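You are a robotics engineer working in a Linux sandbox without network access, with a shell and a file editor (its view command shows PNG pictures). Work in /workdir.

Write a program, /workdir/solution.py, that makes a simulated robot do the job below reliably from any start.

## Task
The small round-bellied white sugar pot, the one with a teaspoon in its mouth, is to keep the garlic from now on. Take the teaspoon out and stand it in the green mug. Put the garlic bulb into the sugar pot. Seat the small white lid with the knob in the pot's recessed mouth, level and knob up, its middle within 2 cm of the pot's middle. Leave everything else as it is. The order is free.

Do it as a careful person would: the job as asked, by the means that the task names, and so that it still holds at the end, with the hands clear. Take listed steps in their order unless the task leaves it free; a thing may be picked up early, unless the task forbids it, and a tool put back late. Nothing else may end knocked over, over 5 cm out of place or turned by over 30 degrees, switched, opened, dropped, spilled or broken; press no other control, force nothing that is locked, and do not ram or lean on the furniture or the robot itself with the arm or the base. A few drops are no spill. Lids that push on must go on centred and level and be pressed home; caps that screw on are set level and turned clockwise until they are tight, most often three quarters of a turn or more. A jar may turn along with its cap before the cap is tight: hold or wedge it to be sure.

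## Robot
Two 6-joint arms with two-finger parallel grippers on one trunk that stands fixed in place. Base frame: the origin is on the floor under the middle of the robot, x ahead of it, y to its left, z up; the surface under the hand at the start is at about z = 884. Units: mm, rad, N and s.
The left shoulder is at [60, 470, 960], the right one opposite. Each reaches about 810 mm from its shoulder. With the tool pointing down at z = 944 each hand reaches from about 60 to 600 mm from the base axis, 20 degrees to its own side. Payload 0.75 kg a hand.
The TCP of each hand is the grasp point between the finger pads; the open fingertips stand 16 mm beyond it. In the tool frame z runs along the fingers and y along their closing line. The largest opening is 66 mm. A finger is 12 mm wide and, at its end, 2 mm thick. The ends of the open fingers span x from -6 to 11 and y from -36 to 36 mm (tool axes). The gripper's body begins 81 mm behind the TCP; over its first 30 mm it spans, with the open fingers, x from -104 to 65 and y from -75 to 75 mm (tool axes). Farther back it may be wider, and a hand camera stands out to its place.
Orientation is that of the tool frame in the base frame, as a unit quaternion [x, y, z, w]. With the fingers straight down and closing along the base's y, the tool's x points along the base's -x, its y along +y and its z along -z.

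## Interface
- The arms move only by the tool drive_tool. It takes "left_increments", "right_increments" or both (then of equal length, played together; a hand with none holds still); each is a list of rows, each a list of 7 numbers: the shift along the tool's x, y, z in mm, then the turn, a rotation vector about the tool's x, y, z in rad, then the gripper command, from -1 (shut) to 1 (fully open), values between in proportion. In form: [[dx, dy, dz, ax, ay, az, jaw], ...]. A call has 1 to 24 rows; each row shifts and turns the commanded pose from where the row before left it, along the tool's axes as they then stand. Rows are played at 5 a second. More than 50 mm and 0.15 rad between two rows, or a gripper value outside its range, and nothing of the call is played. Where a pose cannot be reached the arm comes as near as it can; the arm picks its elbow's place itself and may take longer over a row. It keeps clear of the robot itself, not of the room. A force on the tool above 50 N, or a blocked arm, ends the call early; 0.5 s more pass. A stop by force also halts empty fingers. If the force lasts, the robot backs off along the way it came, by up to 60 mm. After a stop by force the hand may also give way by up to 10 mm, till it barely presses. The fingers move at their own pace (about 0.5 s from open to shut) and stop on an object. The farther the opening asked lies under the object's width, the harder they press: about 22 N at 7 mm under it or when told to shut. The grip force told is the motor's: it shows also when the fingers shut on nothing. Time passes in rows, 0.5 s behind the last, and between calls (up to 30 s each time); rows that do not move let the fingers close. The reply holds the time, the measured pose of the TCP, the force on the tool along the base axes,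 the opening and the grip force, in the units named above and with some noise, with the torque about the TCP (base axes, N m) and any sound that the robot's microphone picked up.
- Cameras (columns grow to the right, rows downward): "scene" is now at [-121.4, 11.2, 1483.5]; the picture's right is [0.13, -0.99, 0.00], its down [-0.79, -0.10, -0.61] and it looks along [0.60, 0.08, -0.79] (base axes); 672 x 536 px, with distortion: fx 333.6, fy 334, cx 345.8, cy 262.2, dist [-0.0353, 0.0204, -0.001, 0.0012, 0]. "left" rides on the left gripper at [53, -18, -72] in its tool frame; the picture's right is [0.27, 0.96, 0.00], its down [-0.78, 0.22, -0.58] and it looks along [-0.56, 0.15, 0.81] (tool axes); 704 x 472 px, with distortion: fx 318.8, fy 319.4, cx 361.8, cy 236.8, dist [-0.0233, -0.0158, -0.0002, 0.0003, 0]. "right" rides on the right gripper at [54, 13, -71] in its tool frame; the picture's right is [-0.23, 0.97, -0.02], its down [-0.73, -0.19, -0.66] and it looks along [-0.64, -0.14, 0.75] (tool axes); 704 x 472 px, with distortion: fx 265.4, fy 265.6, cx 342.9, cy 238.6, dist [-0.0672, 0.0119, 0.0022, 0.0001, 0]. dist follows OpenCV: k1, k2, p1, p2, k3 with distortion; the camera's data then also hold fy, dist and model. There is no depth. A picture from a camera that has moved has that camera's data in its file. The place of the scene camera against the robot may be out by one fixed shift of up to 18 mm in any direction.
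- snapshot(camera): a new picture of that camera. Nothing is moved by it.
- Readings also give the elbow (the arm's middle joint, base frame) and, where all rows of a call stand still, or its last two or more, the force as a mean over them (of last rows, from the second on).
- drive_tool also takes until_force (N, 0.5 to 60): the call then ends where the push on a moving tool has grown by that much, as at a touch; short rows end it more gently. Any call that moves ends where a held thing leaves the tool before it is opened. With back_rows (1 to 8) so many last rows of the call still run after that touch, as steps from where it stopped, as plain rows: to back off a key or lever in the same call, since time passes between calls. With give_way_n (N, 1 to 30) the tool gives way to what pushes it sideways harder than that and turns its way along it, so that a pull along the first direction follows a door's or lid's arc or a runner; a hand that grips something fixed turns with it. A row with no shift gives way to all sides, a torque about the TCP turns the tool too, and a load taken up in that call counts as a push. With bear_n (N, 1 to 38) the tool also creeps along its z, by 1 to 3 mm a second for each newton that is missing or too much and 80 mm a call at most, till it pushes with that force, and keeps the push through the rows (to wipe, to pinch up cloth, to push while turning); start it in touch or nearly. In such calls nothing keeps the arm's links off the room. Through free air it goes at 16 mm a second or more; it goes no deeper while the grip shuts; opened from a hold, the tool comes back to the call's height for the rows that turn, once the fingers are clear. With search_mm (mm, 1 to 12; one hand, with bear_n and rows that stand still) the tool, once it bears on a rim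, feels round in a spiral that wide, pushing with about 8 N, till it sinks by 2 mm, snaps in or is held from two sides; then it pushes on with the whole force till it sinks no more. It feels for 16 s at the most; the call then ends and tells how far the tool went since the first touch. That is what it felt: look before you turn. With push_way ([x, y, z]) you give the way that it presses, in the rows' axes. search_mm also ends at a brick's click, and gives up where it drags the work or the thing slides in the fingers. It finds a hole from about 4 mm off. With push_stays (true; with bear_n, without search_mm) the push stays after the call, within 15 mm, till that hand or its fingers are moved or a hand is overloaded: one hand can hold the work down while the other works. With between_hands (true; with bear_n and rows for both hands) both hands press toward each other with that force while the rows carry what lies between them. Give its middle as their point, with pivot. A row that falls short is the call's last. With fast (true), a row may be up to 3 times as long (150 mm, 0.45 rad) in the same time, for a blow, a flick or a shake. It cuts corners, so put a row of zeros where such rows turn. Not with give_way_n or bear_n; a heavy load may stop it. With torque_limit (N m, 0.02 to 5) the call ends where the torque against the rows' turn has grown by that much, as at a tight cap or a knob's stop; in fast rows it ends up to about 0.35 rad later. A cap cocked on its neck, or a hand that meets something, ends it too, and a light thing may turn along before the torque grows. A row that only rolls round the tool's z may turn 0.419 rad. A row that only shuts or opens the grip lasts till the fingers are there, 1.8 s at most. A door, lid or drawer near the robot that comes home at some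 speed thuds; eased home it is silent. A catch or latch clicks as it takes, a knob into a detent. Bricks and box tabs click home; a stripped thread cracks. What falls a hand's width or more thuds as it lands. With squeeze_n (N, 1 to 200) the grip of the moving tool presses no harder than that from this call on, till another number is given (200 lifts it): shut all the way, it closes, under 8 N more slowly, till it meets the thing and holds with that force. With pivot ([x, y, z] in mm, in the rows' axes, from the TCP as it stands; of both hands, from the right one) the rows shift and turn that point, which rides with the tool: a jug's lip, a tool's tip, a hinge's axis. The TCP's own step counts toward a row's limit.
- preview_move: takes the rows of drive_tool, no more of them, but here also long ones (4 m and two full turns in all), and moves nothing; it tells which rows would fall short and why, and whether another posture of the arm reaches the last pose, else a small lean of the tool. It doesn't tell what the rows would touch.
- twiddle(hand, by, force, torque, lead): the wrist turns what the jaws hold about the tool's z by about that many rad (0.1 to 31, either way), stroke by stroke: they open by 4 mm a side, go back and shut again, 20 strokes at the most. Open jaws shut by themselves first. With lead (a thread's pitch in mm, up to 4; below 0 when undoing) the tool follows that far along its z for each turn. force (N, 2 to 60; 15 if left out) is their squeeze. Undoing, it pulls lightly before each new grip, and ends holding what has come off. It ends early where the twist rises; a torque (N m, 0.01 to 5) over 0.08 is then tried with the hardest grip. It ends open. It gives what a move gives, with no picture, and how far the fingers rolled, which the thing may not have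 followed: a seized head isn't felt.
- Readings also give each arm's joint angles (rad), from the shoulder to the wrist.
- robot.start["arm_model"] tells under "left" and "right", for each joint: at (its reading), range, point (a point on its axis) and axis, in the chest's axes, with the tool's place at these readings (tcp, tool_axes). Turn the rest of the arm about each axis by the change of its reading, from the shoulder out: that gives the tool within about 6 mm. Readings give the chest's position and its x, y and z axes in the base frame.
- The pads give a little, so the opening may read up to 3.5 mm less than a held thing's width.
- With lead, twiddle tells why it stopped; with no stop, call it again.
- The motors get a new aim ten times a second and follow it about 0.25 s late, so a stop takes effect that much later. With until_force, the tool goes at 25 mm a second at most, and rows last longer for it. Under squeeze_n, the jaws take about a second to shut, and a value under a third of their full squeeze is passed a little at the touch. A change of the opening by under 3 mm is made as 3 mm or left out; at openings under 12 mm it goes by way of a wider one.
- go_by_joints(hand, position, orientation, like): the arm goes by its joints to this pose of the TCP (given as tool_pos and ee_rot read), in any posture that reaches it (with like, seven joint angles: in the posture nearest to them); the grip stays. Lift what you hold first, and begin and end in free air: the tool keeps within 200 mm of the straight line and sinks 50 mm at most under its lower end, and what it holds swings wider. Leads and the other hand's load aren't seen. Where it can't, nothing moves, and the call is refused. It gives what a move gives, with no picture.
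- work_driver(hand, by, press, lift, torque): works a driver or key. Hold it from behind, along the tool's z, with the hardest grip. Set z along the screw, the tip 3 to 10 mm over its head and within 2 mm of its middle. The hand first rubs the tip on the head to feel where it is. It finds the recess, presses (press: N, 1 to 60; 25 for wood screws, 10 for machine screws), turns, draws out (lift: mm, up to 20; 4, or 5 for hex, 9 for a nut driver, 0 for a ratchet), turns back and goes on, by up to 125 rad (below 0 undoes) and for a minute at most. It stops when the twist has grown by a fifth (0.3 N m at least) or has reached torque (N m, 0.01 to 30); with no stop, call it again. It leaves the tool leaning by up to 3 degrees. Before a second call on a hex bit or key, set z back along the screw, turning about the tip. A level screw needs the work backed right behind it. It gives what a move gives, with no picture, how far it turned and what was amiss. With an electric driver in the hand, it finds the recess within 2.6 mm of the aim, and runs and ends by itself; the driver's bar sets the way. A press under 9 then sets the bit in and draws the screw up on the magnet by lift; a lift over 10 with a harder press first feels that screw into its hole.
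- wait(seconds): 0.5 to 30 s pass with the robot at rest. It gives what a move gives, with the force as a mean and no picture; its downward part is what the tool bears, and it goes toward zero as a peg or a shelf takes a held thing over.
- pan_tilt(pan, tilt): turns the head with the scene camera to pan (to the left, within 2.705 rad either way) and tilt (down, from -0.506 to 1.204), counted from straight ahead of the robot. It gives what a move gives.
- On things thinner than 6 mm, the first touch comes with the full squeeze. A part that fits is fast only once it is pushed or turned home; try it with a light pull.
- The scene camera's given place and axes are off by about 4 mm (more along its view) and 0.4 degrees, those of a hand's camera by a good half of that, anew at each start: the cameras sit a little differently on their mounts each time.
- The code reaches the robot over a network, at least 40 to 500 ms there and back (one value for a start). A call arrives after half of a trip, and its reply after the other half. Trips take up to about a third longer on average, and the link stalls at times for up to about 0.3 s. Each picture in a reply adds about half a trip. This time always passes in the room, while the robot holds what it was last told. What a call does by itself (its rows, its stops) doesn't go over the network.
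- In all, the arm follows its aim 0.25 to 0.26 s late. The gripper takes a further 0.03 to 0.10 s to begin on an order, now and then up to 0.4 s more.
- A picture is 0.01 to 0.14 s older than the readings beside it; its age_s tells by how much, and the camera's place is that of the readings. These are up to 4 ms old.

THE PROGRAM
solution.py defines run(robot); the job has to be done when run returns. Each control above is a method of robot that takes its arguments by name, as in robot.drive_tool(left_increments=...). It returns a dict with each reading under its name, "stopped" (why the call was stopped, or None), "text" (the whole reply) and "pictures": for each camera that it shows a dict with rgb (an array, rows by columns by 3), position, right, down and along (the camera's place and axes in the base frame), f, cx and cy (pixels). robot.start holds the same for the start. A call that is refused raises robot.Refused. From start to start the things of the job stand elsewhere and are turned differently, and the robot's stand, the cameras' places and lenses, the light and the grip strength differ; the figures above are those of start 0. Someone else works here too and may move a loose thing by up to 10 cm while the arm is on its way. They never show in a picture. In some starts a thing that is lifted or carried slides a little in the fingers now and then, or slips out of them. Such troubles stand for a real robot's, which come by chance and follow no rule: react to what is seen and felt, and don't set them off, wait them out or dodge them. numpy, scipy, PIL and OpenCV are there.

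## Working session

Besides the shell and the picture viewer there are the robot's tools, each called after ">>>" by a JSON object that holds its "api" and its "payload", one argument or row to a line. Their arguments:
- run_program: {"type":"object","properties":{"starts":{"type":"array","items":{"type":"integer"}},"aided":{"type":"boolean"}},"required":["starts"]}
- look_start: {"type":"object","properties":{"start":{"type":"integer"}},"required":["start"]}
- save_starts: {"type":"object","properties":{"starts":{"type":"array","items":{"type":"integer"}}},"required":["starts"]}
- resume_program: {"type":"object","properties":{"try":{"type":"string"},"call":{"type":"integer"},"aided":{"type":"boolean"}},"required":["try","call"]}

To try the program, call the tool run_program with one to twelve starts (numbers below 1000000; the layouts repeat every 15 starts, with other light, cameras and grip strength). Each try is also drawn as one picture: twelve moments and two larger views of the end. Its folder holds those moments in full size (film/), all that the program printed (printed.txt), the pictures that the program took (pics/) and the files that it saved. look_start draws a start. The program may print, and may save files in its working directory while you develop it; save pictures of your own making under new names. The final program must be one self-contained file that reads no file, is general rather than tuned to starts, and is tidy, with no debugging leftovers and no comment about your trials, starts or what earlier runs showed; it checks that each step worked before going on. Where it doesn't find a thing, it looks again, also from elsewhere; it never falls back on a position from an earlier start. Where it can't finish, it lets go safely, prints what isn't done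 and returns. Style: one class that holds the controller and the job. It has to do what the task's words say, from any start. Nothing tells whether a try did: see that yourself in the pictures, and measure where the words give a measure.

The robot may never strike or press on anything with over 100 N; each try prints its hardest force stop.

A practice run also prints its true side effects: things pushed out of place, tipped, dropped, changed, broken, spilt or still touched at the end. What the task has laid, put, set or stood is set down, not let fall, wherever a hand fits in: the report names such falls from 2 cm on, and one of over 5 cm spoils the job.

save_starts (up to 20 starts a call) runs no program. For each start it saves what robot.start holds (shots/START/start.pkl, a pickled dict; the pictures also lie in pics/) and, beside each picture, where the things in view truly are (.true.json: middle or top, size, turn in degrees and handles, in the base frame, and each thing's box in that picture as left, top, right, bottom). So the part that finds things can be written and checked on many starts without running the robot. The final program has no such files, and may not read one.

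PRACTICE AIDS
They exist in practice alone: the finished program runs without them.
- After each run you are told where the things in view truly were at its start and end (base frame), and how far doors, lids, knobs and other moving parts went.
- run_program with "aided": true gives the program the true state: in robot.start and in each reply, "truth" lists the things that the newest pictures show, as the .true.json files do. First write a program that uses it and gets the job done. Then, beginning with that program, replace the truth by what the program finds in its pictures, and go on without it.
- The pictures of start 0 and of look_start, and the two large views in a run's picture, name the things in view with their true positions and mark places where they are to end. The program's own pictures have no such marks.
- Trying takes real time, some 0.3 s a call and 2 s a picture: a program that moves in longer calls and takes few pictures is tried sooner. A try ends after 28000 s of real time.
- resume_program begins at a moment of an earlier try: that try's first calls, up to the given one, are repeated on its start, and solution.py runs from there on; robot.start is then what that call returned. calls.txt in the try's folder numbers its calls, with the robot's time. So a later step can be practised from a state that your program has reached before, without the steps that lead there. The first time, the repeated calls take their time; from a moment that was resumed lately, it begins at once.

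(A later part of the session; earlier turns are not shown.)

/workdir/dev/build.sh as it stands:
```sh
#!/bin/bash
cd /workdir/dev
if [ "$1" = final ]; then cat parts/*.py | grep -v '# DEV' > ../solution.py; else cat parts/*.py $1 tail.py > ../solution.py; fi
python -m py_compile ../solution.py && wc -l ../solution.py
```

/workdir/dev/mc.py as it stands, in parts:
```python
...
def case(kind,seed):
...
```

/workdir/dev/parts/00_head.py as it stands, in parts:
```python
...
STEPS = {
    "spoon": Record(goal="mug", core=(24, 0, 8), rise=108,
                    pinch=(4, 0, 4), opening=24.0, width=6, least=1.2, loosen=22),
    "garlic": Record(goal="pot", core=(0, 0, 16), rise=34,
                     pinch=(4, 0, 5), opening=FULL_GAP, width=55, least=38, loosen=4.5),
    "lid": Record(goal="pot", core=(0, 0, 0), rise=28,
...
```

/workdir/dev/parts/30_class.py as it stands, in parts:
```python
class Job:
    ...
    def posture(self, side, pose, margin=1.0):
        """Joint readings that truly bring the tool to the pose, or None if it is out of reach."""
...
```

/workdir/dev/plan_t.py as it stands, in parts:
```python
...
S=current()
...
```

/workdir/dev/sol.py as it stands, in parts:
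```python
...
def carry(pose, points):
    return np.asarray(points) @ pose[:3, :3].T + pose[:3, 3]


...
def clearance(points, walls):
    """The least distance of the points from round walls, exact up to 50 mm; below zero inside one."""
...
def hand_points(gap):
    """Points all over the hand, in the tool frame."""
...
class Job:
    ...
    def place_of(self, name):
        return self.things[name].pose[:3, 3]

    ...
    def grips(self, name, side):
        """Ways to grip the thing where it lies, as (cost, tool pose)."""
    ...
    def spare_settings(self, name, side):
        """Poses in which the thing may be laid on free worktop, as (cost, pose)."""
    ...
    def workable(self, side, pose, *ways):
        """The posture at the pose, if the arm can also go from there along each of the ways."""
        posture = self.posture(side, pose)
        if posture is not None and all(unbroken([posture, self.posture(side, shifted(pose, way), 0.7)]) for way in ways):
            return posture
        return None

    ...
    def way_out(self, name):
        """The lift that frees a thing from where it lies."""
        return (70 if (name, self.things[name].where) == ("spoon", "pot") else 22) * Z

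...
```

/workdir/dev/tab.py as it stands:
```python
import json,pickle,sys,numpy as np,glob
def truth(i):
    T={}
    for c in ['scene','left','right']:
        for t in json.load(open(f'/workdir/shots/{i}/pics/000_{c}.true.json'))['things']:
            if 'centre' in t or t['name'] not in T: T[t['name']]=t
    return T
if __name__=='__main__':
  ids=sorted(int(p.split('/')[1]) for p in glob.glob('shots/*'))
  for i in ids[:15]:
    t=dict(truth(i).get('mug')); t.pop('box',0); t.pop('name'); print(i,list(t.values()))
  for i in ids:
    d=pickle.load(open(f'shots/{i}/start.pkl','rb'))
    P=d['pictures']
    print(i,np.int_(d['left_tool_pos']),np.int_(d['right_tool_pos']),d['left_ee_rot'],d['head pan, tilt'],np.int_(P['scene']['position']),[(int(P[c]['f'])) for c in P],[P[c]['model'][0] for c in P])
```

```bash
cd /workdir/dev; cat parts/60_job.py; cat mc.py; cat x3.py; cat ed.py
```

```text
    # ------------------------------------------------------------ choosing grips

    def spoon_grips(self):
        """Ways to grip the spoon's handle across its width, as (cost, tool pose)."""
        spoon, tips = self.things["spoon"], hand_points(STEPS["spoon"].opening)[:8]
        for angle, roll, cant in product(range(-125, 126, 10), (0, np.pi), (0, 8, -8, 17, -17, 27, -27)):
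            axes = spoon.pose[:3, :3] @ turn(cant * DEG * X) @ about_y((90 + angle) * DEG) @ about_z(roll)
            unseen = axes[:, 0] @ spoon.pose[:3, 0] < -0.3
            for along in (-58, -54, -46, -36, -26, -16, 0, 16) if axes[2, 2] < -0.2 else ():
                place = carry(spoon.pose, spoon.scale * np.r_[along, 0, np.interp(along, *SPOON_ARCH)])
                pose = aimed(axes, STEPS["spoon"].pinch, place)
                lift = max(self.worktop - 0.5 - carry(pose, tips)[:, 2].min(), 0)
                if carry(pose, tips).reshape(2, 4, 3)[..., 2].min(axis=1).max() + lift < place[2] - 1:
                    cost = abs(abs(angle) - 55) + abs(cant) + max(3 * (-50 - along), (46 + along) / 2)
                    yield cost + 4 * lift + 25 * unseen, shifted(pose, lift * Z)

    def grips(self, name, side):
        """Ways to grip the thing where it lies, as (cost, tool pose)."""
        if name == "spoon":
            yield from self.spoon_grips()
            return
        thing = self.things[name]
        place = carry(thing.pose, thing.scale * np.array({"lid": (0, 0, 31), "garlic": STEPS["garlic"].core}[name]))
        tipped = swung(Z, thing.pose[:3, 2]) if name == "lid" else np.eye(3)
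        for lean, swing, roll in product(range(5, 66, 5), range(-72, 73, 12), (180, 160, -160, 0)):
            axes = tipped @ leaning(self.outward(side, place) + swing * DEG, lean * DEG, roll * DEG)
            cost = abs(lean - 27) + abs(swing) / 5 + min(180 - abs(roll), 45)
            yield cost + 30 * abs(axes[:, 1] @ thing.pose[:3, 2]), aimed(axes, STEPS[name].pinch, place)

    def settings(self, name, side):
        """Poses in which the thing may be let go at its goal, as (cost, pose)."""
        step = STEPS[name]
        foot, scale = self.place_of(step.goal), self.things[step.goal].scale
        if name == "spoon":
            poses = [(20 - abs(tilt), aimed(axes @ about_y((90 - tilt) * DEG), step.core, foot))
                     for axes in all_round(12) for tilt in (-20, -10, 0, 7, 14, 20)]
            return [(cost, shifted(pose, (foot[2] + 10 - carry(pose, BULKS[name])[:, 2].min()) * Z)) for cost, pose in poses]
        across = about_z(self.outward(side, foot))[:, 1]
        if name == "lid":
            return [(8 * tip, pose_of(foot + (61 * scale + 0.3 * tip) * Z, turn(-tip * DEG * across) @ axes))
                    for axes in all_round(6) for tip in (0, 3, 6, 10)]
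        return [(2 * rise + tip, aimed(turn(-tip * DEG * across) @ axes @ self.things[name].pose[:3, :3], step.core,
                                       foot + (66 * scale + rise) * Z))
                for axes in all_round(8) for rise in range(0, 17, 2) for tip in (0, 10, 20)]

    def spare_settings(self, name, side):
        """Poses in which the thing may be laid on free worktop, as (cost, pose)."""
        walls = self.walls(side, name)[1:]
        faces = SPOON_FACES if name == "spoon" else [np.eye(4)]
        for place, axes, face in product(self.spare_places, all_round(30), faces):
            pose = pose_of(place + 3 * Z, axes) @ face
            if clearance(carry(pose, BULKS[name]), walls) > 30:
                askew = 1 - axes[:, 0] @ about_z(self.outward("left", place))[:, 0]
                yield abs(place[1] - 40) / 5 + 20 * askew * (name == "spoon"), pose

    def workable(self, side, pose, *ways):
        """The posture at the pose, if the arm can also go from there along each of the ways."""
        posture = self.posture(side, pose)
        if posture is not None and all(unbroken([posture, self.posture(side, shifted(pose, way), 0.7)]) for way in ways):
            return posture
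        return None

    def choose_setting(self, name, side, settings, hold, start):
        """The cheapest setting that the arm reaches with the hand clear: (cost, tool pose), or None."""
        step, walls, best = STEPS[name], self.walls(side, name), None
        fingers = hand_points(round((self.gap(side) if self.held_by(side) else step.width) + step.loosen))
        to_tool = inverse(hold)
        for cost, pose in sorted(settings, key=first_of):
            if best and cost >= best[0]:
                break
            tool = pose @ to_tool
            posture = self.workable(side, tool, step.rise * Z) if tool[2, 2] < 0 else None
            if posture is None:
                continue
            cost += 2 * abs(posture[5] - start[5]) + strain(posture) + 40 * max(tool[2, 2] + 0.7, 0)
            if (not best or cost < best[0]) and clearance(carry(tool, fingers), walls) > 0:
                best = cost, tool
        return best

    def choose_grip(self, name):
        """The cheapest grip that takes the thing to its goal, or else to a better place: (side, pose)."""
        for destinations in (self.settings, self.spare_settings):
            options = []
            for side in sorted(SIDES, key=lambda side: apart(self.place_of(name), self.arms[side].shoulder)):
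                self.add_grips(options, name, side, list(destinations(name, side)))
            if options:
                return min(options, key=first_of)[1:]
        raise RuntimeError(f"no grip reaches the {name}")

    def add_grips(self, options, name, side, settings):
        """Adds this hand's cheapest grips that lead to one of the settings, as (cost, side, pose)."""
        thing, step, walls = self.things[name], STEPS[name], self.walls(side, name)
        fingers = np.r_[hand_points(step.opening), hand_points(step.width)[:48]]
        handicap = apart(self.place_of(name), self.arms[side].shoulder) / 10
        for cost, pose in sorted(self.grips(name, side), key=first_of):
            if options and cost + handicap + 10 + 2 * len(options) > min(options, key=first_of)[0]:
                return
            posture = self.workable(side, pose, -65 * pose[:3, 2], self.way_out(name))
            if posture is None:
                continue
            hand = carry(pose, fingers)
            room = min(clearance(np.r_[hand, hand - 30 * pose[:3, 2], hand - 65 * pose[:3, 2]], walls[1:]),
                       clearance(hand[fingers[:, 2] < -30], walls[:1]))
            setting = room > 3 and self.choose_setting(name, side, settings, inverse(pose) @ thing.pose, posture)
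            if setting:
                options.append((cost + handicap + strain(posture) + 2 * max(9 - room, 0) + setting[0], side, pose))

    def way_out(self, name):
        """The lift that frees a thing from where it lies."""
        return (70 if (name, self.things[name].where) == ("spoon", "pot") else 22) * Z

    # ------------------------------------------------------------ handling

    def approach(self, name):
        """Brings the open fingers close to the thing, looking on the way: (side, the grip's pose)."""
        thing = self.things[name]
        for _ in range(4):
            side, pose = self.choose_grip(name)
            planned, hold = self.place_of(name), inverse(pose) @ thing.pose
            print("  grip", side, "lean", round(180 - tilt_of(pose) / DEG), self.posture(side, pose) / DEG)  # DEV
            self.park(OTHER[side])
            self.travel(side, shifted(pose, -65 * pose[:3, 2]))
            for near in (False, True):
                if near:
                    if STEPS[name].opening < FULL_GAP:
                        self.set_gap(side, STEPS[name].opening)
                    self.glide(side, shifted(pose, -25 * pose[:3, 2]))
                if not self.measure(name, self.look(side)):
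                    thing.where = None
                    raise RuntimeError(f"the {name} is not where it was")
                pose = thing.pose @ inverse(hold)
                lifted = self.posture(side, shifted(pose, self.way_out(name)), 0.1)
                if apart(planned, self.place_of(name)) > 6 or lifted is None:
                    self.withdraw(side)
                    break
            else:
                return side, pose
        raise RuntimeError(f"the {name} does not stay put")

    def pick_up(self, name):
        thing, step = self.things[name], STEPS[name]
        side, pose = self.approach(name)
        lift, thing.where = self.way_out(name), None
        self.glide(side, shifted(pose, 5 * Z), 8)
        self.settle(side, pose, step.pinch)
        felt = step.least < self.set_gap(side, 0) < step.width + 6
        print("  gap", self.gap(side))  # DEV
        # A spoon that has rolled onto its faces is too thin to be felt, so the camera has to tell.
        if felt or name == "spoon":
            thing.where, thing.hold = side, inverse(self.tool(side)) @ thing.pose
            self.glide(side, shifted(pose, lift), 8)
            if felt or agreement(self.look(side), SHAPES[name], thing.pose, thing.scale, patch(6, 1.5)).max() < 0.4:
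                return side
            self.glide(side, pose, 8)
            self.lose_load(side)
        raise RuntimeError(f"the fingers missed the {name}")

    def check_hold(self, name, side, views):
        """Measures how the thing now sits in the fingers, for it may have slid, swung or rolled."""
        thing, tool, pivot = self.things[name], self.tool(side), pose_of(STEPS[name].pinch)
        length = thing.hold[:3, 0]
        turns = {"spoon": product(range(-42, 43, 3), range(-90, 91, 30), (0, 6, -6)),
                 "lid": product(range(-24, 25, 6), [0], [0]), "garlic": [(0, 0, 0)]}[name]
        poses = [tool @ pivot @ pose_of(0 * Z, turn(swing * Y) @ turn(skew * np.cross(length, Y)) @ turn(roll * length))
                 @ inverse(pivot) @ thing.hold for swing, roll, skew in np.array(list(turns)) * DEG]
        leeway = doubt(2, 2) if name == "garlic" else doubt(2, 2, 3, 6)
        score, pose = best_fit(views, SHAPES[name], poses, patch(8, 2) @ tool[:3, [0, 2, 1]].T, thing.scale, leeway)
        print("  hold", round(score, 2), twist_to(inverse(tool) @ pose, thing.hold) / np.r_[1, 1, 1, DEG, DEG, DEG], self.gap(side))  # DEV
        if score > 0.3:
            thing.hold = inverse(tool) @ pose

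    def deliver(self, name, side):
        """Carries the held thing over its goal, checks both with the two hands' cameras, and sets it in."""
        thing, step, watching = self.things[name], STEPS[name], False
        for _ in range(4):
            setting = self.choose_setting(name, side, self.settings(name, side), thing.hold, self.joints(side))
            if setting is None:
                raise RuntimeError(f"this grip cannot bring the {name} to the {step.goal}")
            goal = setting[1]
            if watching and np.linalg.norm(twist_to(shifted(goal, step.rise * Z), self.tool(side)) * LEVERS) < 25:
                print("  set lean", round(180 - tilt_of(goal) / DEG), "z", (goal @ thing.hold)[2, 3] - self.worktop)  # DEV
                return self.set_down(name, side, goal, step.rise - 18)
            self.park(OTHER[side])
            if name == "spoon":
                self.travel(side, shifted(goal, step.rise * Z), 22)
            else:
                self.carry_low(side, shifted(goal, step.rise * Z))
            mouth = self.place_of(step.goal) + (WALLS[step.goal][0][2] + 10) * Z
            watching = self.vantage(OTHER[side], mouth, 0, 0, 38, 130)
            view = self.look(OTHER[side] if watching else "scene")
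            if not self.measure(step.goal, view):
                self.things[step.goal].views = []
                raise RuntimeError(f"the {step.goal} is not where it was")
            self.check_hold(name, side, [view][:watching] + [self.look(side)])
            watching = True
        raise RuntimeError(f"the {name} does not come over the {step.goal}")

    def set_down(self, name, side, goal, entry):
        """Lines the held thing up at the entry height, lowers it, lets go and withdraws."""
        thing, step = self.things[name], STEPS[name]
        core = carry(thing.hold, step.core)
        self.glide(side, shifted(goal, (entry + 3) * Z), 8)
        self.settle(side, shifted(goal, entry * Z), core, 4.0 if name == "spoon" else 1.0)
        if entry > 20:
            self.glide(side, shifted(goal, 8 * Z))
        self.settle(side, goal, core, 1.8, 3)
        self.lose_load(side)
        self.set_gap(side, self.gap(side) + step.loosen)
        self.withdraw(side)

    def withdraw(self, side):
        """Lifts the empty fingers off what they were at, draws them back and opens them."""
        for way in (18 * Z, -45 * self.tool(side)[:3, 2] + 8 * Z):
            postures = self.straight(side, shifted(self.tool(side), way))
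            if postures:
                self.follow(side, postures, 12)
        if self.gap(side) < FULL_GAP - 2:
            self.set_gap(side, FULL_GAP)

    def lay_down(self, name, side):
        """Lays the held thing on free worktop or, failing that, puts it back where it was."""
        thing = self.things[name]
        self.park(OTHER[side])
        setting = self.choose_setting(name, side, self.spare_settings(name, side), thing.hold, self.joints(side))
        goal, rise = (setting[1], 25) if setting else (thing.pose @ inverse(thing.hold), 60)
        self.carry_low(side, shifted(goal, rise * Z))
        self.set_down(name, side, goal, rise - 17)

    def free_hands(self):
        """Lays down what is still held, and gets both hands clear."""
        for side in SIDES:
            for name in self.held_by(side):
                self.lay_down(name, side)
            if self.gap(side) < FULL_GAP - 2:
                self.set_gap(side, self.gap(side) + 12)
            if self.tool(side)[2, 3] < self.worktop + 120 or self.gap(side) < FULL_GAP - 2:
                self.withdraw(side)

    # ------------------------------------------------------------ the job

    def is_done(self, name):
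        thing = self.things[name]
        if thing.where != STEPS[name].goal:
            return False
        offset = self.place_of(name) - self.place_of("pot")
        return name != "lid" or (np.hypot(*offset[:2]) < 7 and tilt_of(thing.pose) < 5 * DEG
                                 and offset[2] < 63 * self.things["pot"].scale)

    def bring(self, name):
        """Does one step of the job, starting over whenever something goes amiss."""
        step = STEPS[name]
        for _ in range(12):
            print("==", name, self.readings["t"])  # DEV
            try:
                self.free_hands()
                self.check_scene()
                if not self.things[step.goal].views:
                    self.find(step.goal)
                if not self.things[name].where:
                    self.find(name)
                if not self.is_done(name):
                    side = self.pick_up(name)
                    self.deliver(name, side)
                    self.examine(name, self.place_of(step.goal) + WALLS[step.goal][0][2] * Z, 0, side)
                if self.is_done(name):
                    return
            except (RuntimeError, self.robot.Refused) as trouble:
                print(f"Starting over with the {name}: {trouble}")
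        raise LookupError(f"the {name} would not go into the {step.goal}")

    def work(self):
        try:
            self.survey()
            for name in STEPS:
                self.bring(name)
        except (LookupError, RuntimeError, self.robot.Refused) as trouble:
            print(f"Giving up: {trouble}")
        for tidy in (self.free_hands, lambda: self.park("left"), lambda: self.park("right")):
            try:
                tidy()
            except (RuntimeError, self.robot.Refused) as trouble:
                print(f"Could not clear the hands: {trouble}")
        left = [f"the {name} is not in the {step.goal}" for name, step in STEPS.items() if not self.is_done(name)]
        print("Not done: " + "; ".join(left) if left else "Done.")


def run(robot):
    Job(robot).work()
from plan_t import *
D=S.DEG;Z=S.Z
def case(kind,seed):
    rng=np.random.default_rng(seed);j=setup(seed%15);pot,mug=j.place_of('pot'),j.place_of('mug');sp=j.things['spoon'];a=rng.uniform(-np.pi,np.pi);n='spoon'
    if kind=='flat':
        while True:
            a=rng.uniform(-np.pi,np.pi)
            p=S.pose_of(pot+rng.uniform(0,1)*(mug-pot)+np.r_[rng.normal(0,45,2),0],S.about_z(a))@S.SPOON_FACES[int(rng.random()<0.3)]
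            if S.clearance(S.carry(p,S.BULKS['spoon']),j.walls('left','spoon')[1:])>0: break
        sp.pose,sp.where=p,'worktop'
    elif kind=='pot': sp.pose,sp.where=S.pose_of(pot,S.about_z(a))@S.pose_of((-30,0,50.5),S.about_y(45.5*D)),'pot'
    elif kind=='rim': a=rng.normal(-1.5,0.6);sp.pose=S.pose_of(pot+np.r_[rng.normal(0,6,2),62],S.about_z(a))
    else:
        n=kind;sp.pose,sp.where=S.pose_of(mug,S.about_z(2.5))@S.pose_of((-14,0,60),S.about_y(57*D)),'mug';t=j.things[n];h=j.place_of(n)
        if n=='lid': j.things['garlic'].where='pot'
        while True:
            c=pot+rng.uniform(0,1)*(h-pot)+np.r_[rng.normal(0,70,2),0]
            p=S.aimed(S.about_z(a)@S.about_y(135*D),(0,0,16),c+24.3*Z) if n=='garlic' and rng.random()<0.5 else S.pose_of(c)
            if S.clearance(S.carry(p,S.BULKS[n]),j.walls('left',n)[1:])>0 and c[0]>pot[0]-130: break
        t.pose=p
    return j,n,a
if __name__=='__main__':
  for kind in sys.argv[2:]:
    bad=[];T=[];ind=0
    for seed in range(int(sys.argv[1])):
        j,n,a=case(kind,seed);t=time.time();r=plan(j,n);T.append(time.time()-t);ind+='INDIRECT' in r
        if 'no grip' in r: bad.append((seed,np.int_(j.place_of(n)-j.place_of('pot'))[:2].tolist(),round(a/D)))
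    print(kind,'indirect',ind,'none',bad,'time',np.mean(T).round(1),max(T).__round__(1),flush=True)


def true_of(j, name):
    key = {'lid': 'sugar bowl lid', 'garlic': 'garlic bulb', 'spoon': 'teaspoon'}[name]
    for l in j.robot.log[::-1]:
        for t in l[2].get('truth', []):
            if t['name'] == key and 'centre' in t: return np.array(t['centre']) - j.worktop * Z, t.get('tilt'), t.get('yaw')

DROPS = {'spoon': 2, 'garlic': 0, 'lid': 2}
RNG = np.random.default_rng()
_drive, _pick, _find = Job.drive, Job.pick_up, Job.find
def drive(self, side, commands, gaps=None):
    held = self.held_by(side)
    if gaps is None and held and DROPS[held[0]] > 0 and len(commands) > 8:
        DROPS[held[0]] -= 1
        k = int(RNG.uniform(0, 0.85) * (len(commands) - 4)); arm = self.arms[side]
        _drive(self, side, commands[:k + 3] + commands[k + 2:k + 3] * 3, [0] * k + [min(self.gap(side) + 9, 66)] * 2 + [0] * 4)
        arm.command, arm.aim = self.read_pose(side), self.joints(side)
        arm.command = commands[k + 2]; arm.bias, arm.heading = np.zeros(6), np.zeros(6)
        print('DROP', held[0], k, len(commands), (self.tool(side) @ self.things[held[0]].hold)[:3, 3] - self.worktop * Z, 'pot', self.place_of('pot')[:2], 'gap', self.gap(side))
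        self.lose_load(side); raise RuntimeError('let go')
    _drive(self, side, commands, gaps)
def find(self, name):
    try: _find(self, name)
    finally:
        if name in STEPS: print('truth', true_of(self, name), 'call', len(self.robot.log) - 1)
Job.drive, Job.find = drive, find
def sub(f,a,b):
    f=__import__('glob').glob('/workdir/dev/parts/'+f+'*')[0]
    s=open(f).read(); assert s.count(a)==1,(f,a,s.count(a)); open(f,'w').write(s.replace(a,b))
def method(f,name,new):
    import re
    f=__import__('glob').glob('/workdir/dev/parts/'+f+'*')[0]
    s=open(f).read(); m=re.search(r'^( *)def '+name+r'\(',s,re.M); ind=m.group(1)
    e=re.compile(r'\n+(?= {0,%d}\S)|\n*\Z'%len(ind)).search(s,m.end())
    if not new: open(f,'w').write(s[:m.start()]+s[e.end():]); return
    open(f,'w').write(s[:m.start()]+new.strip('\n')+s[e.start():])
```

```bash
cd /workdir/dev; cat plan_t.py; cat tail.py; cat sm.py
```

```text
from rp import *
from tab import truth
import time
S=current()
N={'pot':'sugar bowl','lid':'sugar bowl lid','garlic':'garlic bulb','mug':'mug'}
def centre(T,n):
    t=T[N[n]]
    if 'top' in t: return np.array(t['top'])
    c=np.array(t['centre'])
    if n=='mug': c=c-S.about_z(np.radians(t['yaw']))[:,0]*(t['size'][0]-t['size'][1])/2
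    return c
class F0:
    def __init__(s,i): s.start=pickle.load(open(f'/workdir/shots/{i}/start.pkl','rb'))
    def snapshot(s,camera): return s.start
def setup(i):
    j=S.Job(F0(i));T=truth(i);z=j.worktop=T['sugar bowl']['foot_top_z'][0];D=S.DEG
    j.tool=lambda side:S.pose_of((300,470*(1 if side=='left' else -1),1200),S.leaning(0,0,0))
    for n in S.WALLS:
        c=centre(T,n);c[2]=z;j.things[n].pose=S.pose_of(c,S.about_z(T['mug'].get('yaw',0)*D));j.things[n].where='worktop'
    j.things['spoon'].pose=S.pose_of(j.things['pot'].pose[:3,3]+[0,0,62.5],S.about_z(T['teaspoon']['yaw']*D));j.things['spoon'].where='rim'
    j.spare_places=[a+t*(b-a) for t in np.linspace(0,1,7) for a,b in S.combinations(map(j.place_of,S.WALLS),2)]
    return j
def plan(j,n):
    D=S.DEG
    try:
        side,g=j.choose_grip(n);h=S.inverse(g)@j.things[n].pose;r=j.choose_setting(n,side,j.settings(n,side),h,j.posture(side,g))
        if not r: return f'{n} {side} INDIRECT'
        p2=r[1];p=p2@h
        return f"{n} {side[0]} {180-S.tilt_of(g)/D:.0f}>{180-S.tilt_of(p2)/D:.0f} z{p[2,3]-j.worktop:.0f} q6 {j.posture(side,g)[5]/D:.0f}>{j.posture(side,p2)[5]/D:.0f}"
    except RuntimeError as e: return str(e)
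if __name__=='__main__':
  for i in range(15):
    j=setup(i);o=[];t=time.time()
    for n in S.STEPS: o.append(plan(j,n));j.things[n].where=None;j.things[n].pose=None
    print(i,' | '.join(o),round(time.time()-t,1))


import pickle, time, traceback
np.set_printoptions(precision=2, suppress=True, linewidth=170)
_run = run
class Spy:
    def __init__(s, robot):
        s.robot = robot; s.start = robot.start; s.Refused = robot.Refused; s.log = [('start', {}, s.slim(robot.start))]
    def slim(s, r):
        return {**r, 'pictures': {c: {k: v for k, v in p.items() if k != 'rgb'} for c, p in r.get('pictures', {}).items()}}
    def __getattr__(s, name):
        def call(**kw):
            r = getattr(s.robot, name)(**kw); s.log.append((name, kw, s.slim(r)))
            if name == 'snapshot': print('[%d %s]' % (len(s.log) - 1, kw['camera']), end=' ')
            return r
        return call
def run(robot):
    import io, contextlib
    spy = Spy(robot); out = io.StringIO(); t = time.process_time()
    try:
        with contextlib.redirect_stdout(out): _run(spy)
    except Exception: out.write(traceback.format_exc()); print(traceback.format_exc()[-600:])
    open('out.txt', 'w').write(out.getvalue()); pickle.dump(spy.log, open('log.pkl', 'wb')); print('cpu', round(time.process_time() - t))
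# short summary of runs: python sm.py 014
import sys,glob,re,pickle,numpy as np
for d in sorted(glob.glob(f'/workdir/runs/{sys.argv[1]}*/'),key=lambda d:int(re.findall(r'start(\d+)',d)[0])):
    try: t=open(d+'out.txt').read()
    except Exception: continue
    t=re.sub(r'\[\d+ (left|right|scene)\] ','',t)
    print('##',d.split('/')[-2])
    low={}
    for l in t.splitlines():
        l=l.strip()
        if l.startswith('measure'):
            n=l.split()[1];low.setdefault(n,[]).append(float(l.split()[-1]))
            dd=np.array(re.findall(r'\[([^\]]*)\]',l)[1].split(),float)
            if np.hypot(*dd)>6 and len(low[n])>1: print('  ',l)
        elif l.startswith(('recognise','Starting','Giving','Not done','Done','lead','Could','Trace','File','DROP','truth')) or 'Error' in l: print('  ',re.sub(r"[(',)]",'',l)[:150])
        elif l.startswith('hold') and (float(l.split()[1])<0.45 or np.abs(np.array(re.findall(r'\[([^\]]*)\]',l)[0].split(),float)).max()>3.5): print('  ',l)
    print('   low',{k:min(v) for k,v in low.items()})
    L=pickle.load(open(d+'log.pkl','rb'));T={}
    for l in L:
        for x in l[2].get('truth',[]):
            if 'centre' in x: T[x['name']]=x
    if 'sugar bowl' in T:
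        p=T['sugar bowl'];z=p['foot_top_z'][0];f=np.r_[p['centre'][:2],z]
        print('   end',[(n[-6:],np.int_(T[n]['centre']-f).tolist(),T[n]['tilt']) for n in ('garlic bulb','sugar bowl lid')],'spoon',T['teaspoon']['centre'][2]-z,'t',[l[2]['t'] for l in L if 't' in l[2]][-1])
```

```bash
cd /workdir/dev; cat > why.py <<'E'
from mc import *
for seed in map(int,sys.argv[2:]):
    j,n,a=case(sys.argv[1],seed);t=j.things[n];step=S.STEPS[n]
    print(seed,'at',t.pose[:2,3].round(),'yaw',round(a/D),'up',t.pose[2,2].round(),'pot',j.place_of('pot')[:2].round(),'mug',j.place_of('mug')[:2].round())
    for side in S.SIDES:
        walls=j.walls(side,n);fingers=np.r_[S.hand_points(step.opening),S.hand_points(step.width)[:48]]
        G=list(j.grips(n,side));c=[len(G),0,0,0,0];sp=list(j.spare_settings(n,side))
        for cost,pose in G:
            if j.posture(side,pose) is None: continue
            c[1]+=1
            q=j.workable(side,pose,-65*pose[:3,2],j.way_out(n))
            if q is None: continue
            c[2]+=1
            hand=S.carry(pose,fingers)
            if S.clearance(np.r_[hand,hand-30*pose[:3,2],hand-65*pose[:3,2]],walls[1:])<=3: continue
            c[3]+=1
            if S.clearance(hand[fingers[:,2]<-30],walls[:1])<=3: continue
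            c[4]+=1
        print('   ',side,'grips,reach,work,things,table',c,'spare',len(sp))
E
python why.py flat 2 5 8 9 10 12 14 17 22 27; python why.py rim 8; python why.py pot 16; python why.py garlic 21
```

```text
2 at [572.   4.] yaw 168 up 1.0 pot [483. -42.] mug [605.  84.]
    left grips,reach,work,things,table [576, 14, 10, 0, 0] spare 40
    right grips,reach,work,things,table [576, 4, 4, 0, 0] spare 40
5 at [512. 126.] yaw -33 up 1.0 pot [477.  46.] mug [501. 189.]
    left grips,reach,work,things,table [576, 256, 238, 0, 0] spare 78
    right grips,reach,work,things,table [576, 0, 0, 0, 0] spare 78
8 at [446. -79.] yaw 175 up 1.0 pot [424. -20.] mug [542. 122.]
    left grips,reach,work,things,table [576, 24, 20, 0, 0] spare 17
    right grips,reach,work,things,table [576, 236, 193, 9, 9] spare 17
9 at [517. 142.] yaw 130 up 1.0 pot [472. -16.] mug [540. 199.]
    left grips,reach,work,things,table [576, 179, 157, 0, 0] spare 9
    right grips,reach,work,things,table [576, 0, 0, 0, 0] spare 9
10 at [524. 195.] yaw -105 up -1.0 pot [421.  31.] mug [531. 242.]
    left grips,reach,work,things,table [384, 380, 323, 0, 0] spare 57
    right grips,reach,work,things,table [384, 0, 0, 0, 0] spare 57
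12 at [548. 115.] yaw 161 up -1.0 pot [507.  11.] mug [554. 173.]
    left grips,reach,work,things,table [384, 49, 43, 0, 0] spare 72
    right grips,reach,work,things,table [384, 0, 0, 0, 0] spare 72
14 at [514.  47.] yaw 141 up -1.0 pot [415. -63.] mug [564. 103.]
    left grips,reach,work,things,table [384, 20, 17, 0, 0] spare 68
    right grips,reach,work,things,table [384, 0, 0, 0, 0] spare 68
17 at [518.  25.] yaw -26 up -1.0 pot [483. -42.] mug [605.  84.]
    left grips,reach,work,things,table [384, 238, 228, 0, 0] spare 40
    right grips,reach,work,things,table [384, 0, 0, 0, 0] spare 40
22 at [531. -32.] yaw -32 up 1.0 pot [461.  49.] mug [519. 266.]
    left grips,reach,work,things,table [576, 227, 221, 0, 0] spare 12
    right grips,reach,work,things,table [576, 53, 50, 13, 13] spare 12
27 at [559. 108.] yaw -148 up -1.0 pot [507.  11.] mug [554. 173.]
    left grips,reach,work,things,table [384, 8, 3, 0, 0] spare 72
    right grips,reach,work,things,table [384, 0, 0, 0, 0] spare 72
8 at [416. -22.] yaw -132 up 1.0 pot [424. -20.] mug [542. 122.]
    left grips,reach,work,things,table [1344, 434, 330, 29, 29] spare 17
    right grips,reach,work,things,table [1344, 224, 201, 55, 55] spare 17
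16 at [405. -59.] yaw 24 up 1.0 pot [432. -47.] mug [515. 261.]
    left grips,reach,work,things,table [1712, 57, 6, 0, 0] spare 94
    right grips,reach,work,things,table [1712, 976, 846, 437, 433] spare 94
21 at [528.  78.] yaw 101 up -1.0 pot [436. -30.] mug [460. 149.]
    left grips,reach,work,things,table [676, 550, 505, 0, 0] spare 108
    right grips,reach,work,things,table [676, 89, 87, 0, 0] spare 108
```

```bash
cd /workdir/dev; ./build.sh; df -h /workdir | tail -1; du -sh /workdir/runs
```

```text
1417 ../solution.py
/dev/vda        252G  3.2G   78G   4% /
1.5G	/workdir/runs
```

>>> {"api": "run_program", "payload": {
  "starts": [60,61,62,63,64,65,66,67],
  "aided": true
}}

```text
start 60: the program ran to its end; ended at 318 s after 164 calls; force stops 0; side effects: none; picture: runs/018_start60/film.png
truly, at the start (base frame, mm): teaspoon middle [390.0, 26.0, 953.0], turned -73.0 degrees; garlic bulb middle [349.0, 197.0, 909.0], turned -63.0 degrees; sugar bowl middle [390.0, 26.0, 916.0], turned -73.0 degrees; sugar bowl lid middle [360.0, -178.0, 902.0], turned 7.0 degrees; mug middle [484.0, 171.0, 930.0], turned 84.0 degrees; dial middle [532.0, -191.0, 931.0], turned to 0.0 degrees (shut 0.0, open 355.0); kitchen timer middle [532.0, -191.0, 901.0], turned -123.0 degrees
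truly, at the end (base frame, mm): teaspoon middle [492.0, 145.0, 949.0], turned 145.0 degrees; mug top [482.0, 154.0, 891.0], turned 84.0 degrees; garlic bulb middle [392.0, 26.0, 917.0], turned -71.0 degrees; sugar bowl middle [392.0, 27.0, 916.0], turned -73.0 degrees; sugar bowl lid middle [392.0, 25.0, 959.0], turned 18.0 degrees; kitchen scale tare button middle [597.0, -399.0, 907.0], slid to -0.0 (shut 0.0, open 1.0); left hot plate heat dial middle [626.0, 521.0, 926.0], turned to 210.0 degrees (shut 210.0, open 0.0); mug middle [484.0, 171.0, 930.0], turned 84.0 degrees; dial middle [532.0, -191.0, 931.0], turned to 0.0 degrees (shut 0.0, open 355.0); hot plate plug middle [599.0, 776.0, 1060.0], turned 3.0 degrees; right hot plate heat dial middle [638.0, 297.0, 926.0], turned to 210.0 degrees (shut 210.0, open 0.0); kitchen timer middle [532.0, -191.0, 901.0], turned -123.0 degrees
truly, parts that move: dial turns from 0 (shut) to 355 (open) degrees: 0 at the start, 0 to 0 on the way, 0 at the end; right hot plate heat dial turns from 210 (shut) to 0 (open) degrees: 210 at the start, 210 to 210 on the way, 210 at the end; left hot plate heat dial turns from 210 (shut) to 0 (open) degrees: 210 at the start, 210 to 210 on the way, 210 at the end; kitchen scale tare button slides from 0 (shut) to 1 (open) mm: -0 at the start, -0 to -0 on the way, -0 at the end; left unit top drawer slides from 0 (shut) to 371 (open) mm: 0 at the start, 0 to 0 on the way, 0 at the end
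cpu 28

start 61: the program ran to its end; ended at 291 s after 155 calls; force stops 0; side effects: none; picture: runs/018_start61/film.png
truly, at the start (base frame, mm): teaspoon middle [432.0, -48.0, 999.0], turned -71.0 degrees; mug top [516.0, 261.0, 933.0], turned 32.0 degrees; garlic bulb middle [410.0, 176.0, 953.0], turned 111.0 degrees; sugar bowl middle [432.0, -47.0, 960.0], turned -72.0 degrees; sugar bowl lid middle [527.0, -179.0, 945.0], turned -130.0 degrees; mug middle [532.0, 271.0, 975.0], turned 32.0 degrees; dial middle [611.0, -249.0, 975.0], turned to 0.0 degrees (shut 0.0, open 355.0); left hot plate heat dial middle [677.0, 480.0, 971.0], turned to 210.0 degrees (shut 210.0, open 0.0); kitchen timer middle [611.0, -249.0, 944.0], turned -36.0 degrees; hot plate plug middle [652.0, 749.0, 1111.0], turned 2.0 degrees
truly, at the end (base frame, mm): teaspoon middle [523.0, 255.0, 992.0], turned 143.0 degrees; mug top [516.0, 261.0, 933.0], turned 32.0 degrees; garlic bulb middle [429.0, -45.0, 961.0], turned 94.0 degrees; sugar bowl middle [430.0, -48.0, 960.0], turned -72.0 degrees; sugar bowl lid middle [430.0, -47.0, 1005.0], turned -121.0 degrees; mug middle [532.0, 271.0, 975.0], turned 32.0 degrees; kitchen scale tare button middle [623.0, -499.0, 951.0], slid to -0.0 (shut 0.0, open 2.0); left hot plate heat dial middle [677.0, 480.0, 971.0], turned to 210.0 degrees (shut 210.0, open 0.0); dial middle [611.0, -249.0, 975.0], turned to 0.0 degrees (shut 0.0, open 355.0)
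truly, parts that move: dial turns from 0 (shut) to 355 (open) degrees: 0 at the start, 0 to 0 on the way, 0 at the end; left hot plate heat dial turns from 210 (shut) to 0 (open) degrees: 210 at the start, 210 to 210 on the way, 210 at the end; right hot plate heat dial turns from 210 (shut) to 0 (open) degrees: 210 at the start, 210 to 210 on the way, 210 at the end; kitchen scale tare button slides from 0 (shut) to 2 (open) mm: -0 at the start, -0 to -0 on the way, -0 at the end; left unit top drawer slides from 0 (shut) to 389 (open) mm: 0 at the start, 0 to 0 on the way, 0 at the end
cpu 25

start 62: the program ran to its end; ended at 260 s after 160 calls; force stops 0; side effects: none; picture: runs/018_start62/film.png
truly, at the start (base frame, mm): teaspoon middle [483.0, -42.0, 997.0], turned -102.0 degrees; mug top [605.0, 84.0, 932.0], turned 59.0 degrees; garlic bulb middle [500.0, 75.0, 951.0], turned 117.0 degrees; sugar bowl middle [483.0, -42.0, 958.0], turned -102.0 degrees; sugar bowl lid middle [529.0, -262.0, 943.0], turned -57.0 degrees; mug middle [615.0, 100.0, 973.0], turned 59.0 degrees
truly, at the end (base frame, mm): teaspoon middle [584.0, 85.0, 995.0], turned -3.0 degrees; mug top [605.0, 84.0, 932.0], turned 59.0 degrees; garlic bulb middle [486.0, -43.0, 959.0], turned 109.0 degrees; sugar bowl middle [483.0, -42.0, 958.0], turned -102.0 degrees; sugar bowl lid middle [482.0, -42.0, 1003.0], turned -40.0 degrees; kitchen scale tare button middle [619.0, -583.0, 949.0], slid to -0.0 (shut 0.0, open 2.0)
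truly, parts that move: dial turns from 0 (shut) to 355 (open) degrees: 0 at the start, 0 to 0 on the way, 0 at the end; kitchen scale tare button slides from 0 (shut) to 2 (open) mm: -0 at the start, -0 to -0 on the way, -0 at the end; right hot plate heat dial turns from 210 (shut) to 0 (open) degrees: 210 at the start, 210 to 210 on the way, 210 at the end; left hot plate heat dial turns from 210 (shut) to 0 (open) degrees: 210 at the start, 210 to 210 on the way, 210 at the end; left unit top drawer slides from 0 (shut) to 389 (open) mm: 0 at the start, 0 to 0 on the way, 0 at the end
cpu 25

start 63: the program ran to its end; ended at 294 s after 151 calls; force stops 0; side effects: none; picture: runs/018_start63/film.png
truly, at the start (base frame, mm): teaspoon middle [485.0, -78.0, 988.0], turned -76.0 degrees; mug top [561.0, 194.0, 924.0], turned 159.0 degrees; garlic bulb middle [493.0, 90.0, 943.0], turned -43.0 degrees; sugar bowl middle [485.0, -78.0, 950.0], turned -76.0 degrees; sugar bowl lid middle [464.0, -249.0, 935.0], turned 54.0 degrees; mug middle [545.0, 201.0, 965.0], turned 159.0 degrees
truly, at the end (base frame, mm): teaspoon middle [569.0, 190.0, 981.0], turned 164.0 degrees; mug top [561.0, 194.0, 924.0], turned 159.0 degrees; garlic bulb middle [487.0, -81.0, 951.0], turned -60.0 degrees; sugar bowl middle [485.0, -79.0, 950.0], turned -76.0 degrees; sugar bowl lid middle [485.0, -80.0, 994.0], turned 71.0 degrees; kitchen scale tare button middle [662.0, -532.0, 941.0], slid to -0.0 (shut 0.0, open 2.0); mug middle [545.0, 200.0, 965.0], turned 159.0 degrees
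truly, parts that move: dial turns from 0 (shut) to 355 (open) degrees: 0 at the start, 0 to 0 on the way, 0 at the end; kitchen scale tare button slides from 0 (shut) to 2 (open) mm: -0 at the start, -0 to -0 on the way, -0 at the end; right hot plate heat dial turns from 210 (shut) to 0 (open) degrees: 210 at the start, 210 to 210 on the way, 210 at the end; left hot plate heat dial turns from 210 (shut) to 0 (open) degrees: 210 at the start, 210 to 210 on the way, 210 at the end; left unit top drawer slides from 0 (shut) to 380 (open) mm: 66.7 at the start, 66.7 to 66.7 on the way, 66.7 at the end
cpu 24

start 64: the program ran to its end; ended at 259 s after 146 calls; force stops 0; side effects: none; picture: runs/018_start64/film.png
truly, at the start (base frame, mm): teaspoon middle [386.0, -27.0, 978.0], turned -92.0 degrees; garlic bulb middle [333.0, 193.0, 933.0], turned 104.0 degrees; sugar bowl middle [386.0, -28.0, 940.0], turned -92.0 degrees; sugar bowl lid middle [338.0, -301.0, 926.0], turned -76.0 degrees; mug middle [499.0, 144.0, 955.0], turned -82.0 degrees; dial middle [578.0, -251.0, 955.0], turned to 0.0 degrees (shut 0.0, open 355.0); kitchen timer middle [578.0, -251.0, 925.0], turned -67.0 degrees; right hot plate heat dial middle [635.0, 226.0, 951.0], turned to 210.0 degrees (shut 210.0, open 0.0)
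truly, at the end (base frame, mm): teaspoon middle [504.0, 157.0, 972.0], turned 145.0 degrees; mug top [497.0, 162.0, 915.0], turned -82.0 degrees; garlic bulb middle [385.0, -24.0, 941.0], turned 96.0 degrees; sugar bowl middle [385.0, -27.0, 940.0], turned -92.0 degrees; sugar bowl lid middle [386.0, -26.0, 985.0], turned -59.0 degrees; kitchen scale tare button middle [523.0, -516.0, 932.0], slid to -0.0 (shut 0.0, open 2.0); left hot plate heat dial middle [643.0, 456.0, 951.0], turned to 210.0 degrees (shut 210.0, open 0.0); dial middle [578.0, -251.0, 955.0], turned to 0.0 degrees (shut 0.0, open 355.0); hot plate plug middle [639.0, 719.0, 1088.0], turned -2.0 degrees; kitchen scale middle [633.0, -432.0, 936.0], turned -81.0 degrees; mug middle [499.0, 144.0, 955.0], turned -82.0 degrees; kitchen timer middle [578.0, -251.0, 925.0], turned -67.0 degrees
truly, parts that move: dial turns from 0 (shut) to 355 (open) degrees: 0 at the start, 0 to 0 on the way, 0 at the end; right hot plate heat dial turns from 210 (shut) to 0 (open) degrees: 210 at the start, 210 to 210 on the way, 210 at the end; left hot plate heat dial turns from 210 (shut) to 0 (open) degrees: 210 at the start, 210 to 210 on the way, 210 at the end; kitchen scale tare button slides from 0 (shut) to 2 (open) mm: -0 at the start, -0 to -0 on the way, -0 at the end; left unit top drawer slides from 0 (shut) to 380 (open) mm: 0 at the start, 0 to 0 on the way, 0 at the end; left unit second drawer slides from 0 (shut) to 380 (open) mm: 26.6 at the start, 26.6 to 26.6 on the way, 26.6 at the end
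cpu 24

start 65: the program ran to its end; ended at 280 s after 159 calls; force stops 0; side effects: none; picture: runs/018_start65/film.png
truly, at the start (base frame, mm): teaspoon middle [477.0, 46.0, 978.0], turned -95.0 degrees; garlic bulb middle [419.0, 273.0, 933.0], turned -64.0 degrees; sugar bowl middle [477.0, 46.0, 940.0], turned -95.0 degrees; sugar bowl lid middle [530.0, -229.0, 926.0], turned -63.0 degrees; mug middle [519.0, 182.0, 955.0], turned -22.0 degrees
truly, at the end (base frame, mm): teaspoon middle [510.0, 184.0, 972.0], turned 156.0 degrees; mug top [503.0, 188.0, 915.0], turned -22.0 degrees; garlic bulb middle [472.0, 45.0, 941.0], turned -81.0 degrees; sugar bowl middle [476.0, 45.0, 940.0], turned -95.0 degrees; sugar bowl lid middle [476.0, 45.0, 985.0], turned -60.0 degrees; mug middle [519.0, 182.0, 955.0], turned -22.0 degrees
truly, parts that move: dial turns from 0 (shut) to 355 (open) degrees: 0 at the start, 0 to 0 on the way, 0 at the end; kitchen scale tare button slides from 0 (shut) to 2 (open) mm: -0 at the start, -0 to -0 on the way, -0 at the end; right hot plate heat dial turns from 210 (shut) to 0 (open) degrees: 210 at the start, 210 to 210 on the way, 210 at the end; left hot plate heat dial turns from 210 (shut) to 0 (open) degrees: 210 at the start, 210 to 210 on the way, 210 at the end; left unit top drawer slides from 0 (shut) to 380 (open) mm: 0 at the start, 0 to 0 on the way, 0 at the end; left unit second drawer slides from 0 (shut) to 380 (open) mm: 0 at the start, 0 to 0 on the way, 0 at the end
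cpu 23

start 66: the program ran to its end; ended at 291 s after 163 calls; force stops 0; side effects: none; picture: runs/018_start66/film.png
truly, at the start (base frame, mm): teaspoon middle [436.0, -29.0, 955.0], turned -85.0 degrees; garlic bulb middle [347.0, 216.0, 911.0], turned 177.0 degrees; sugar bowl middle [436.0, -30.0, 918.0], turned -85.0 degrees; sugar bowl lid middle [429.0, -313.0, 904.0], turned 149.0 degrees; mug middle [458.0, 167.0, 932.0], turned 95.0 degrees; dial middle [627.0, -240.0, 933.0], turned to 0.0 degrees (shut 0.0, open 355.0)
truly, at the end (base frame, mm): teaspoon middle [466.0, 145.0, 949.0], turned 145.0 degrees; mug top [459.0, 151.0, 893.0], turned 95.0 degrees; garlic bulb middle [434.0, -28.0, 919.0], turned 161.0 degrees; sugar bowl middle [435.0, -30.0, 918.0], turned -85.0 degrees; sugar bowl lid middle [434.0, -30.0, 961.0], turned 179.0 degrees; kitchen scale tare button middle [596.0, -465.0, 910.0], slid to -0.0 (shut 0.0, open 1.0); mug middle [458.0, 169.0, 932.0], turned 95.0 degrees; left hot plate heat dial middle [668.0, 454.0, 928.0], turned to 210.0 degrees (shut 210.0, open 0.0); hot plate plug middle [653.0, 711.0, 1062.0], turned 0.0 degrees
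truly, parts that move: dial turns from 0 (shut) to 355 (open) degrees: 0 at the start, 0 to 0 on the way, 0 at the end; right hot plate heat dial turns from 210 (shut) to 0 (open) degrees: 210 at the start, 210 to 210 on the way, 210 at the end; left hot plate heat dial turns from 210 (shut) to 0 (open) degrees: 210 at the start, 210 to 210 on the way, 210 at the end; kitchen scale tare button slides from 0 (shut) to 1 (open) mm: -0 at the start, -0 to -0 on the way, -0 at the end; left unit top drawer slides from 0 (shut) to 371 (open) mm: 0 at the start, 0 to 0 on the way, 0 at the end; left unit second drawer slides from 0 (shut) to 371 (open) mm: 0 at the start, 0 to 0 on the way, 0 at the end
cpu 26

start 67: the program ran to its end; ended at 439 s after 210 calls; force stops 0; side effects: none; picture: runs/018_start67/film.png
truly, at the start (base frame, mm): teaspoon middle [461.0, 50.0, 954.0], turned -83.0 degrees; garlic bulb middle [394.0, 229.0, 910.0], turned -63.0 degrees; sugar bowl middle [461.0, 49.0, 917.0], turned -83.0 degrees; sugar bowl lid middle [425.0, -77.0, 903.0], turned -176.0 degrees; mug middle [514.0, 248.0, 932.0], turned -107.0 degrees; kitchen scale tare button middle [620.0, -404.0, 909.0], slid to -0.0 (shut 0.0, open 1.0)
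truly, at the end (base frame, mm): teaspoon middle [526.0, 260.0, 948.0], turned 159.0 degrees; mug top [519.0, 265.0, 892.0], turned -107.0 degrees; garlic bulb middle [460.0, 49.0, 918.0], turned -71.0 degrees; sugar bowl middle [461.0, 48.0, 917.0], turned -83.0 degrees; sugar bowl lid middle [460.0, 47.0, 960.0], turned -165.0 degrees; mug middle [514.0, 248.0, 932.0], turned -107.0 degrees; kitchen scale tare button middle [620.0, -404.0, 909.0], slid to -0.0 (shut 0.0, open 1.0)
truly, parts that move: kitchen scale tare button slides from 0 (shut) to 1 (open) mm: -0 at the start, -0 to -0 on the way, -0 at the end; dial turns from 0 (shut) to 355 (open) degrees: 0 at the start, 0 to 0 on the way, 0 at the end; right hot plate heat dial turns from 210 (shut) to 0 (open) degrees: 210 at the start, 210 to 210 on the way, 210 at the end; left hot plate heat dial turns from 210 (shut) to 0 (open) degrees: 210 at the start, 210 to 210 on the way, 210 at the end; left unit top drawer slides from 0 (shut) to 370 (open) mm: 45.8 at the start, 45.8 to 45.8 on the way, 45.8 at the end
cpu 47
```

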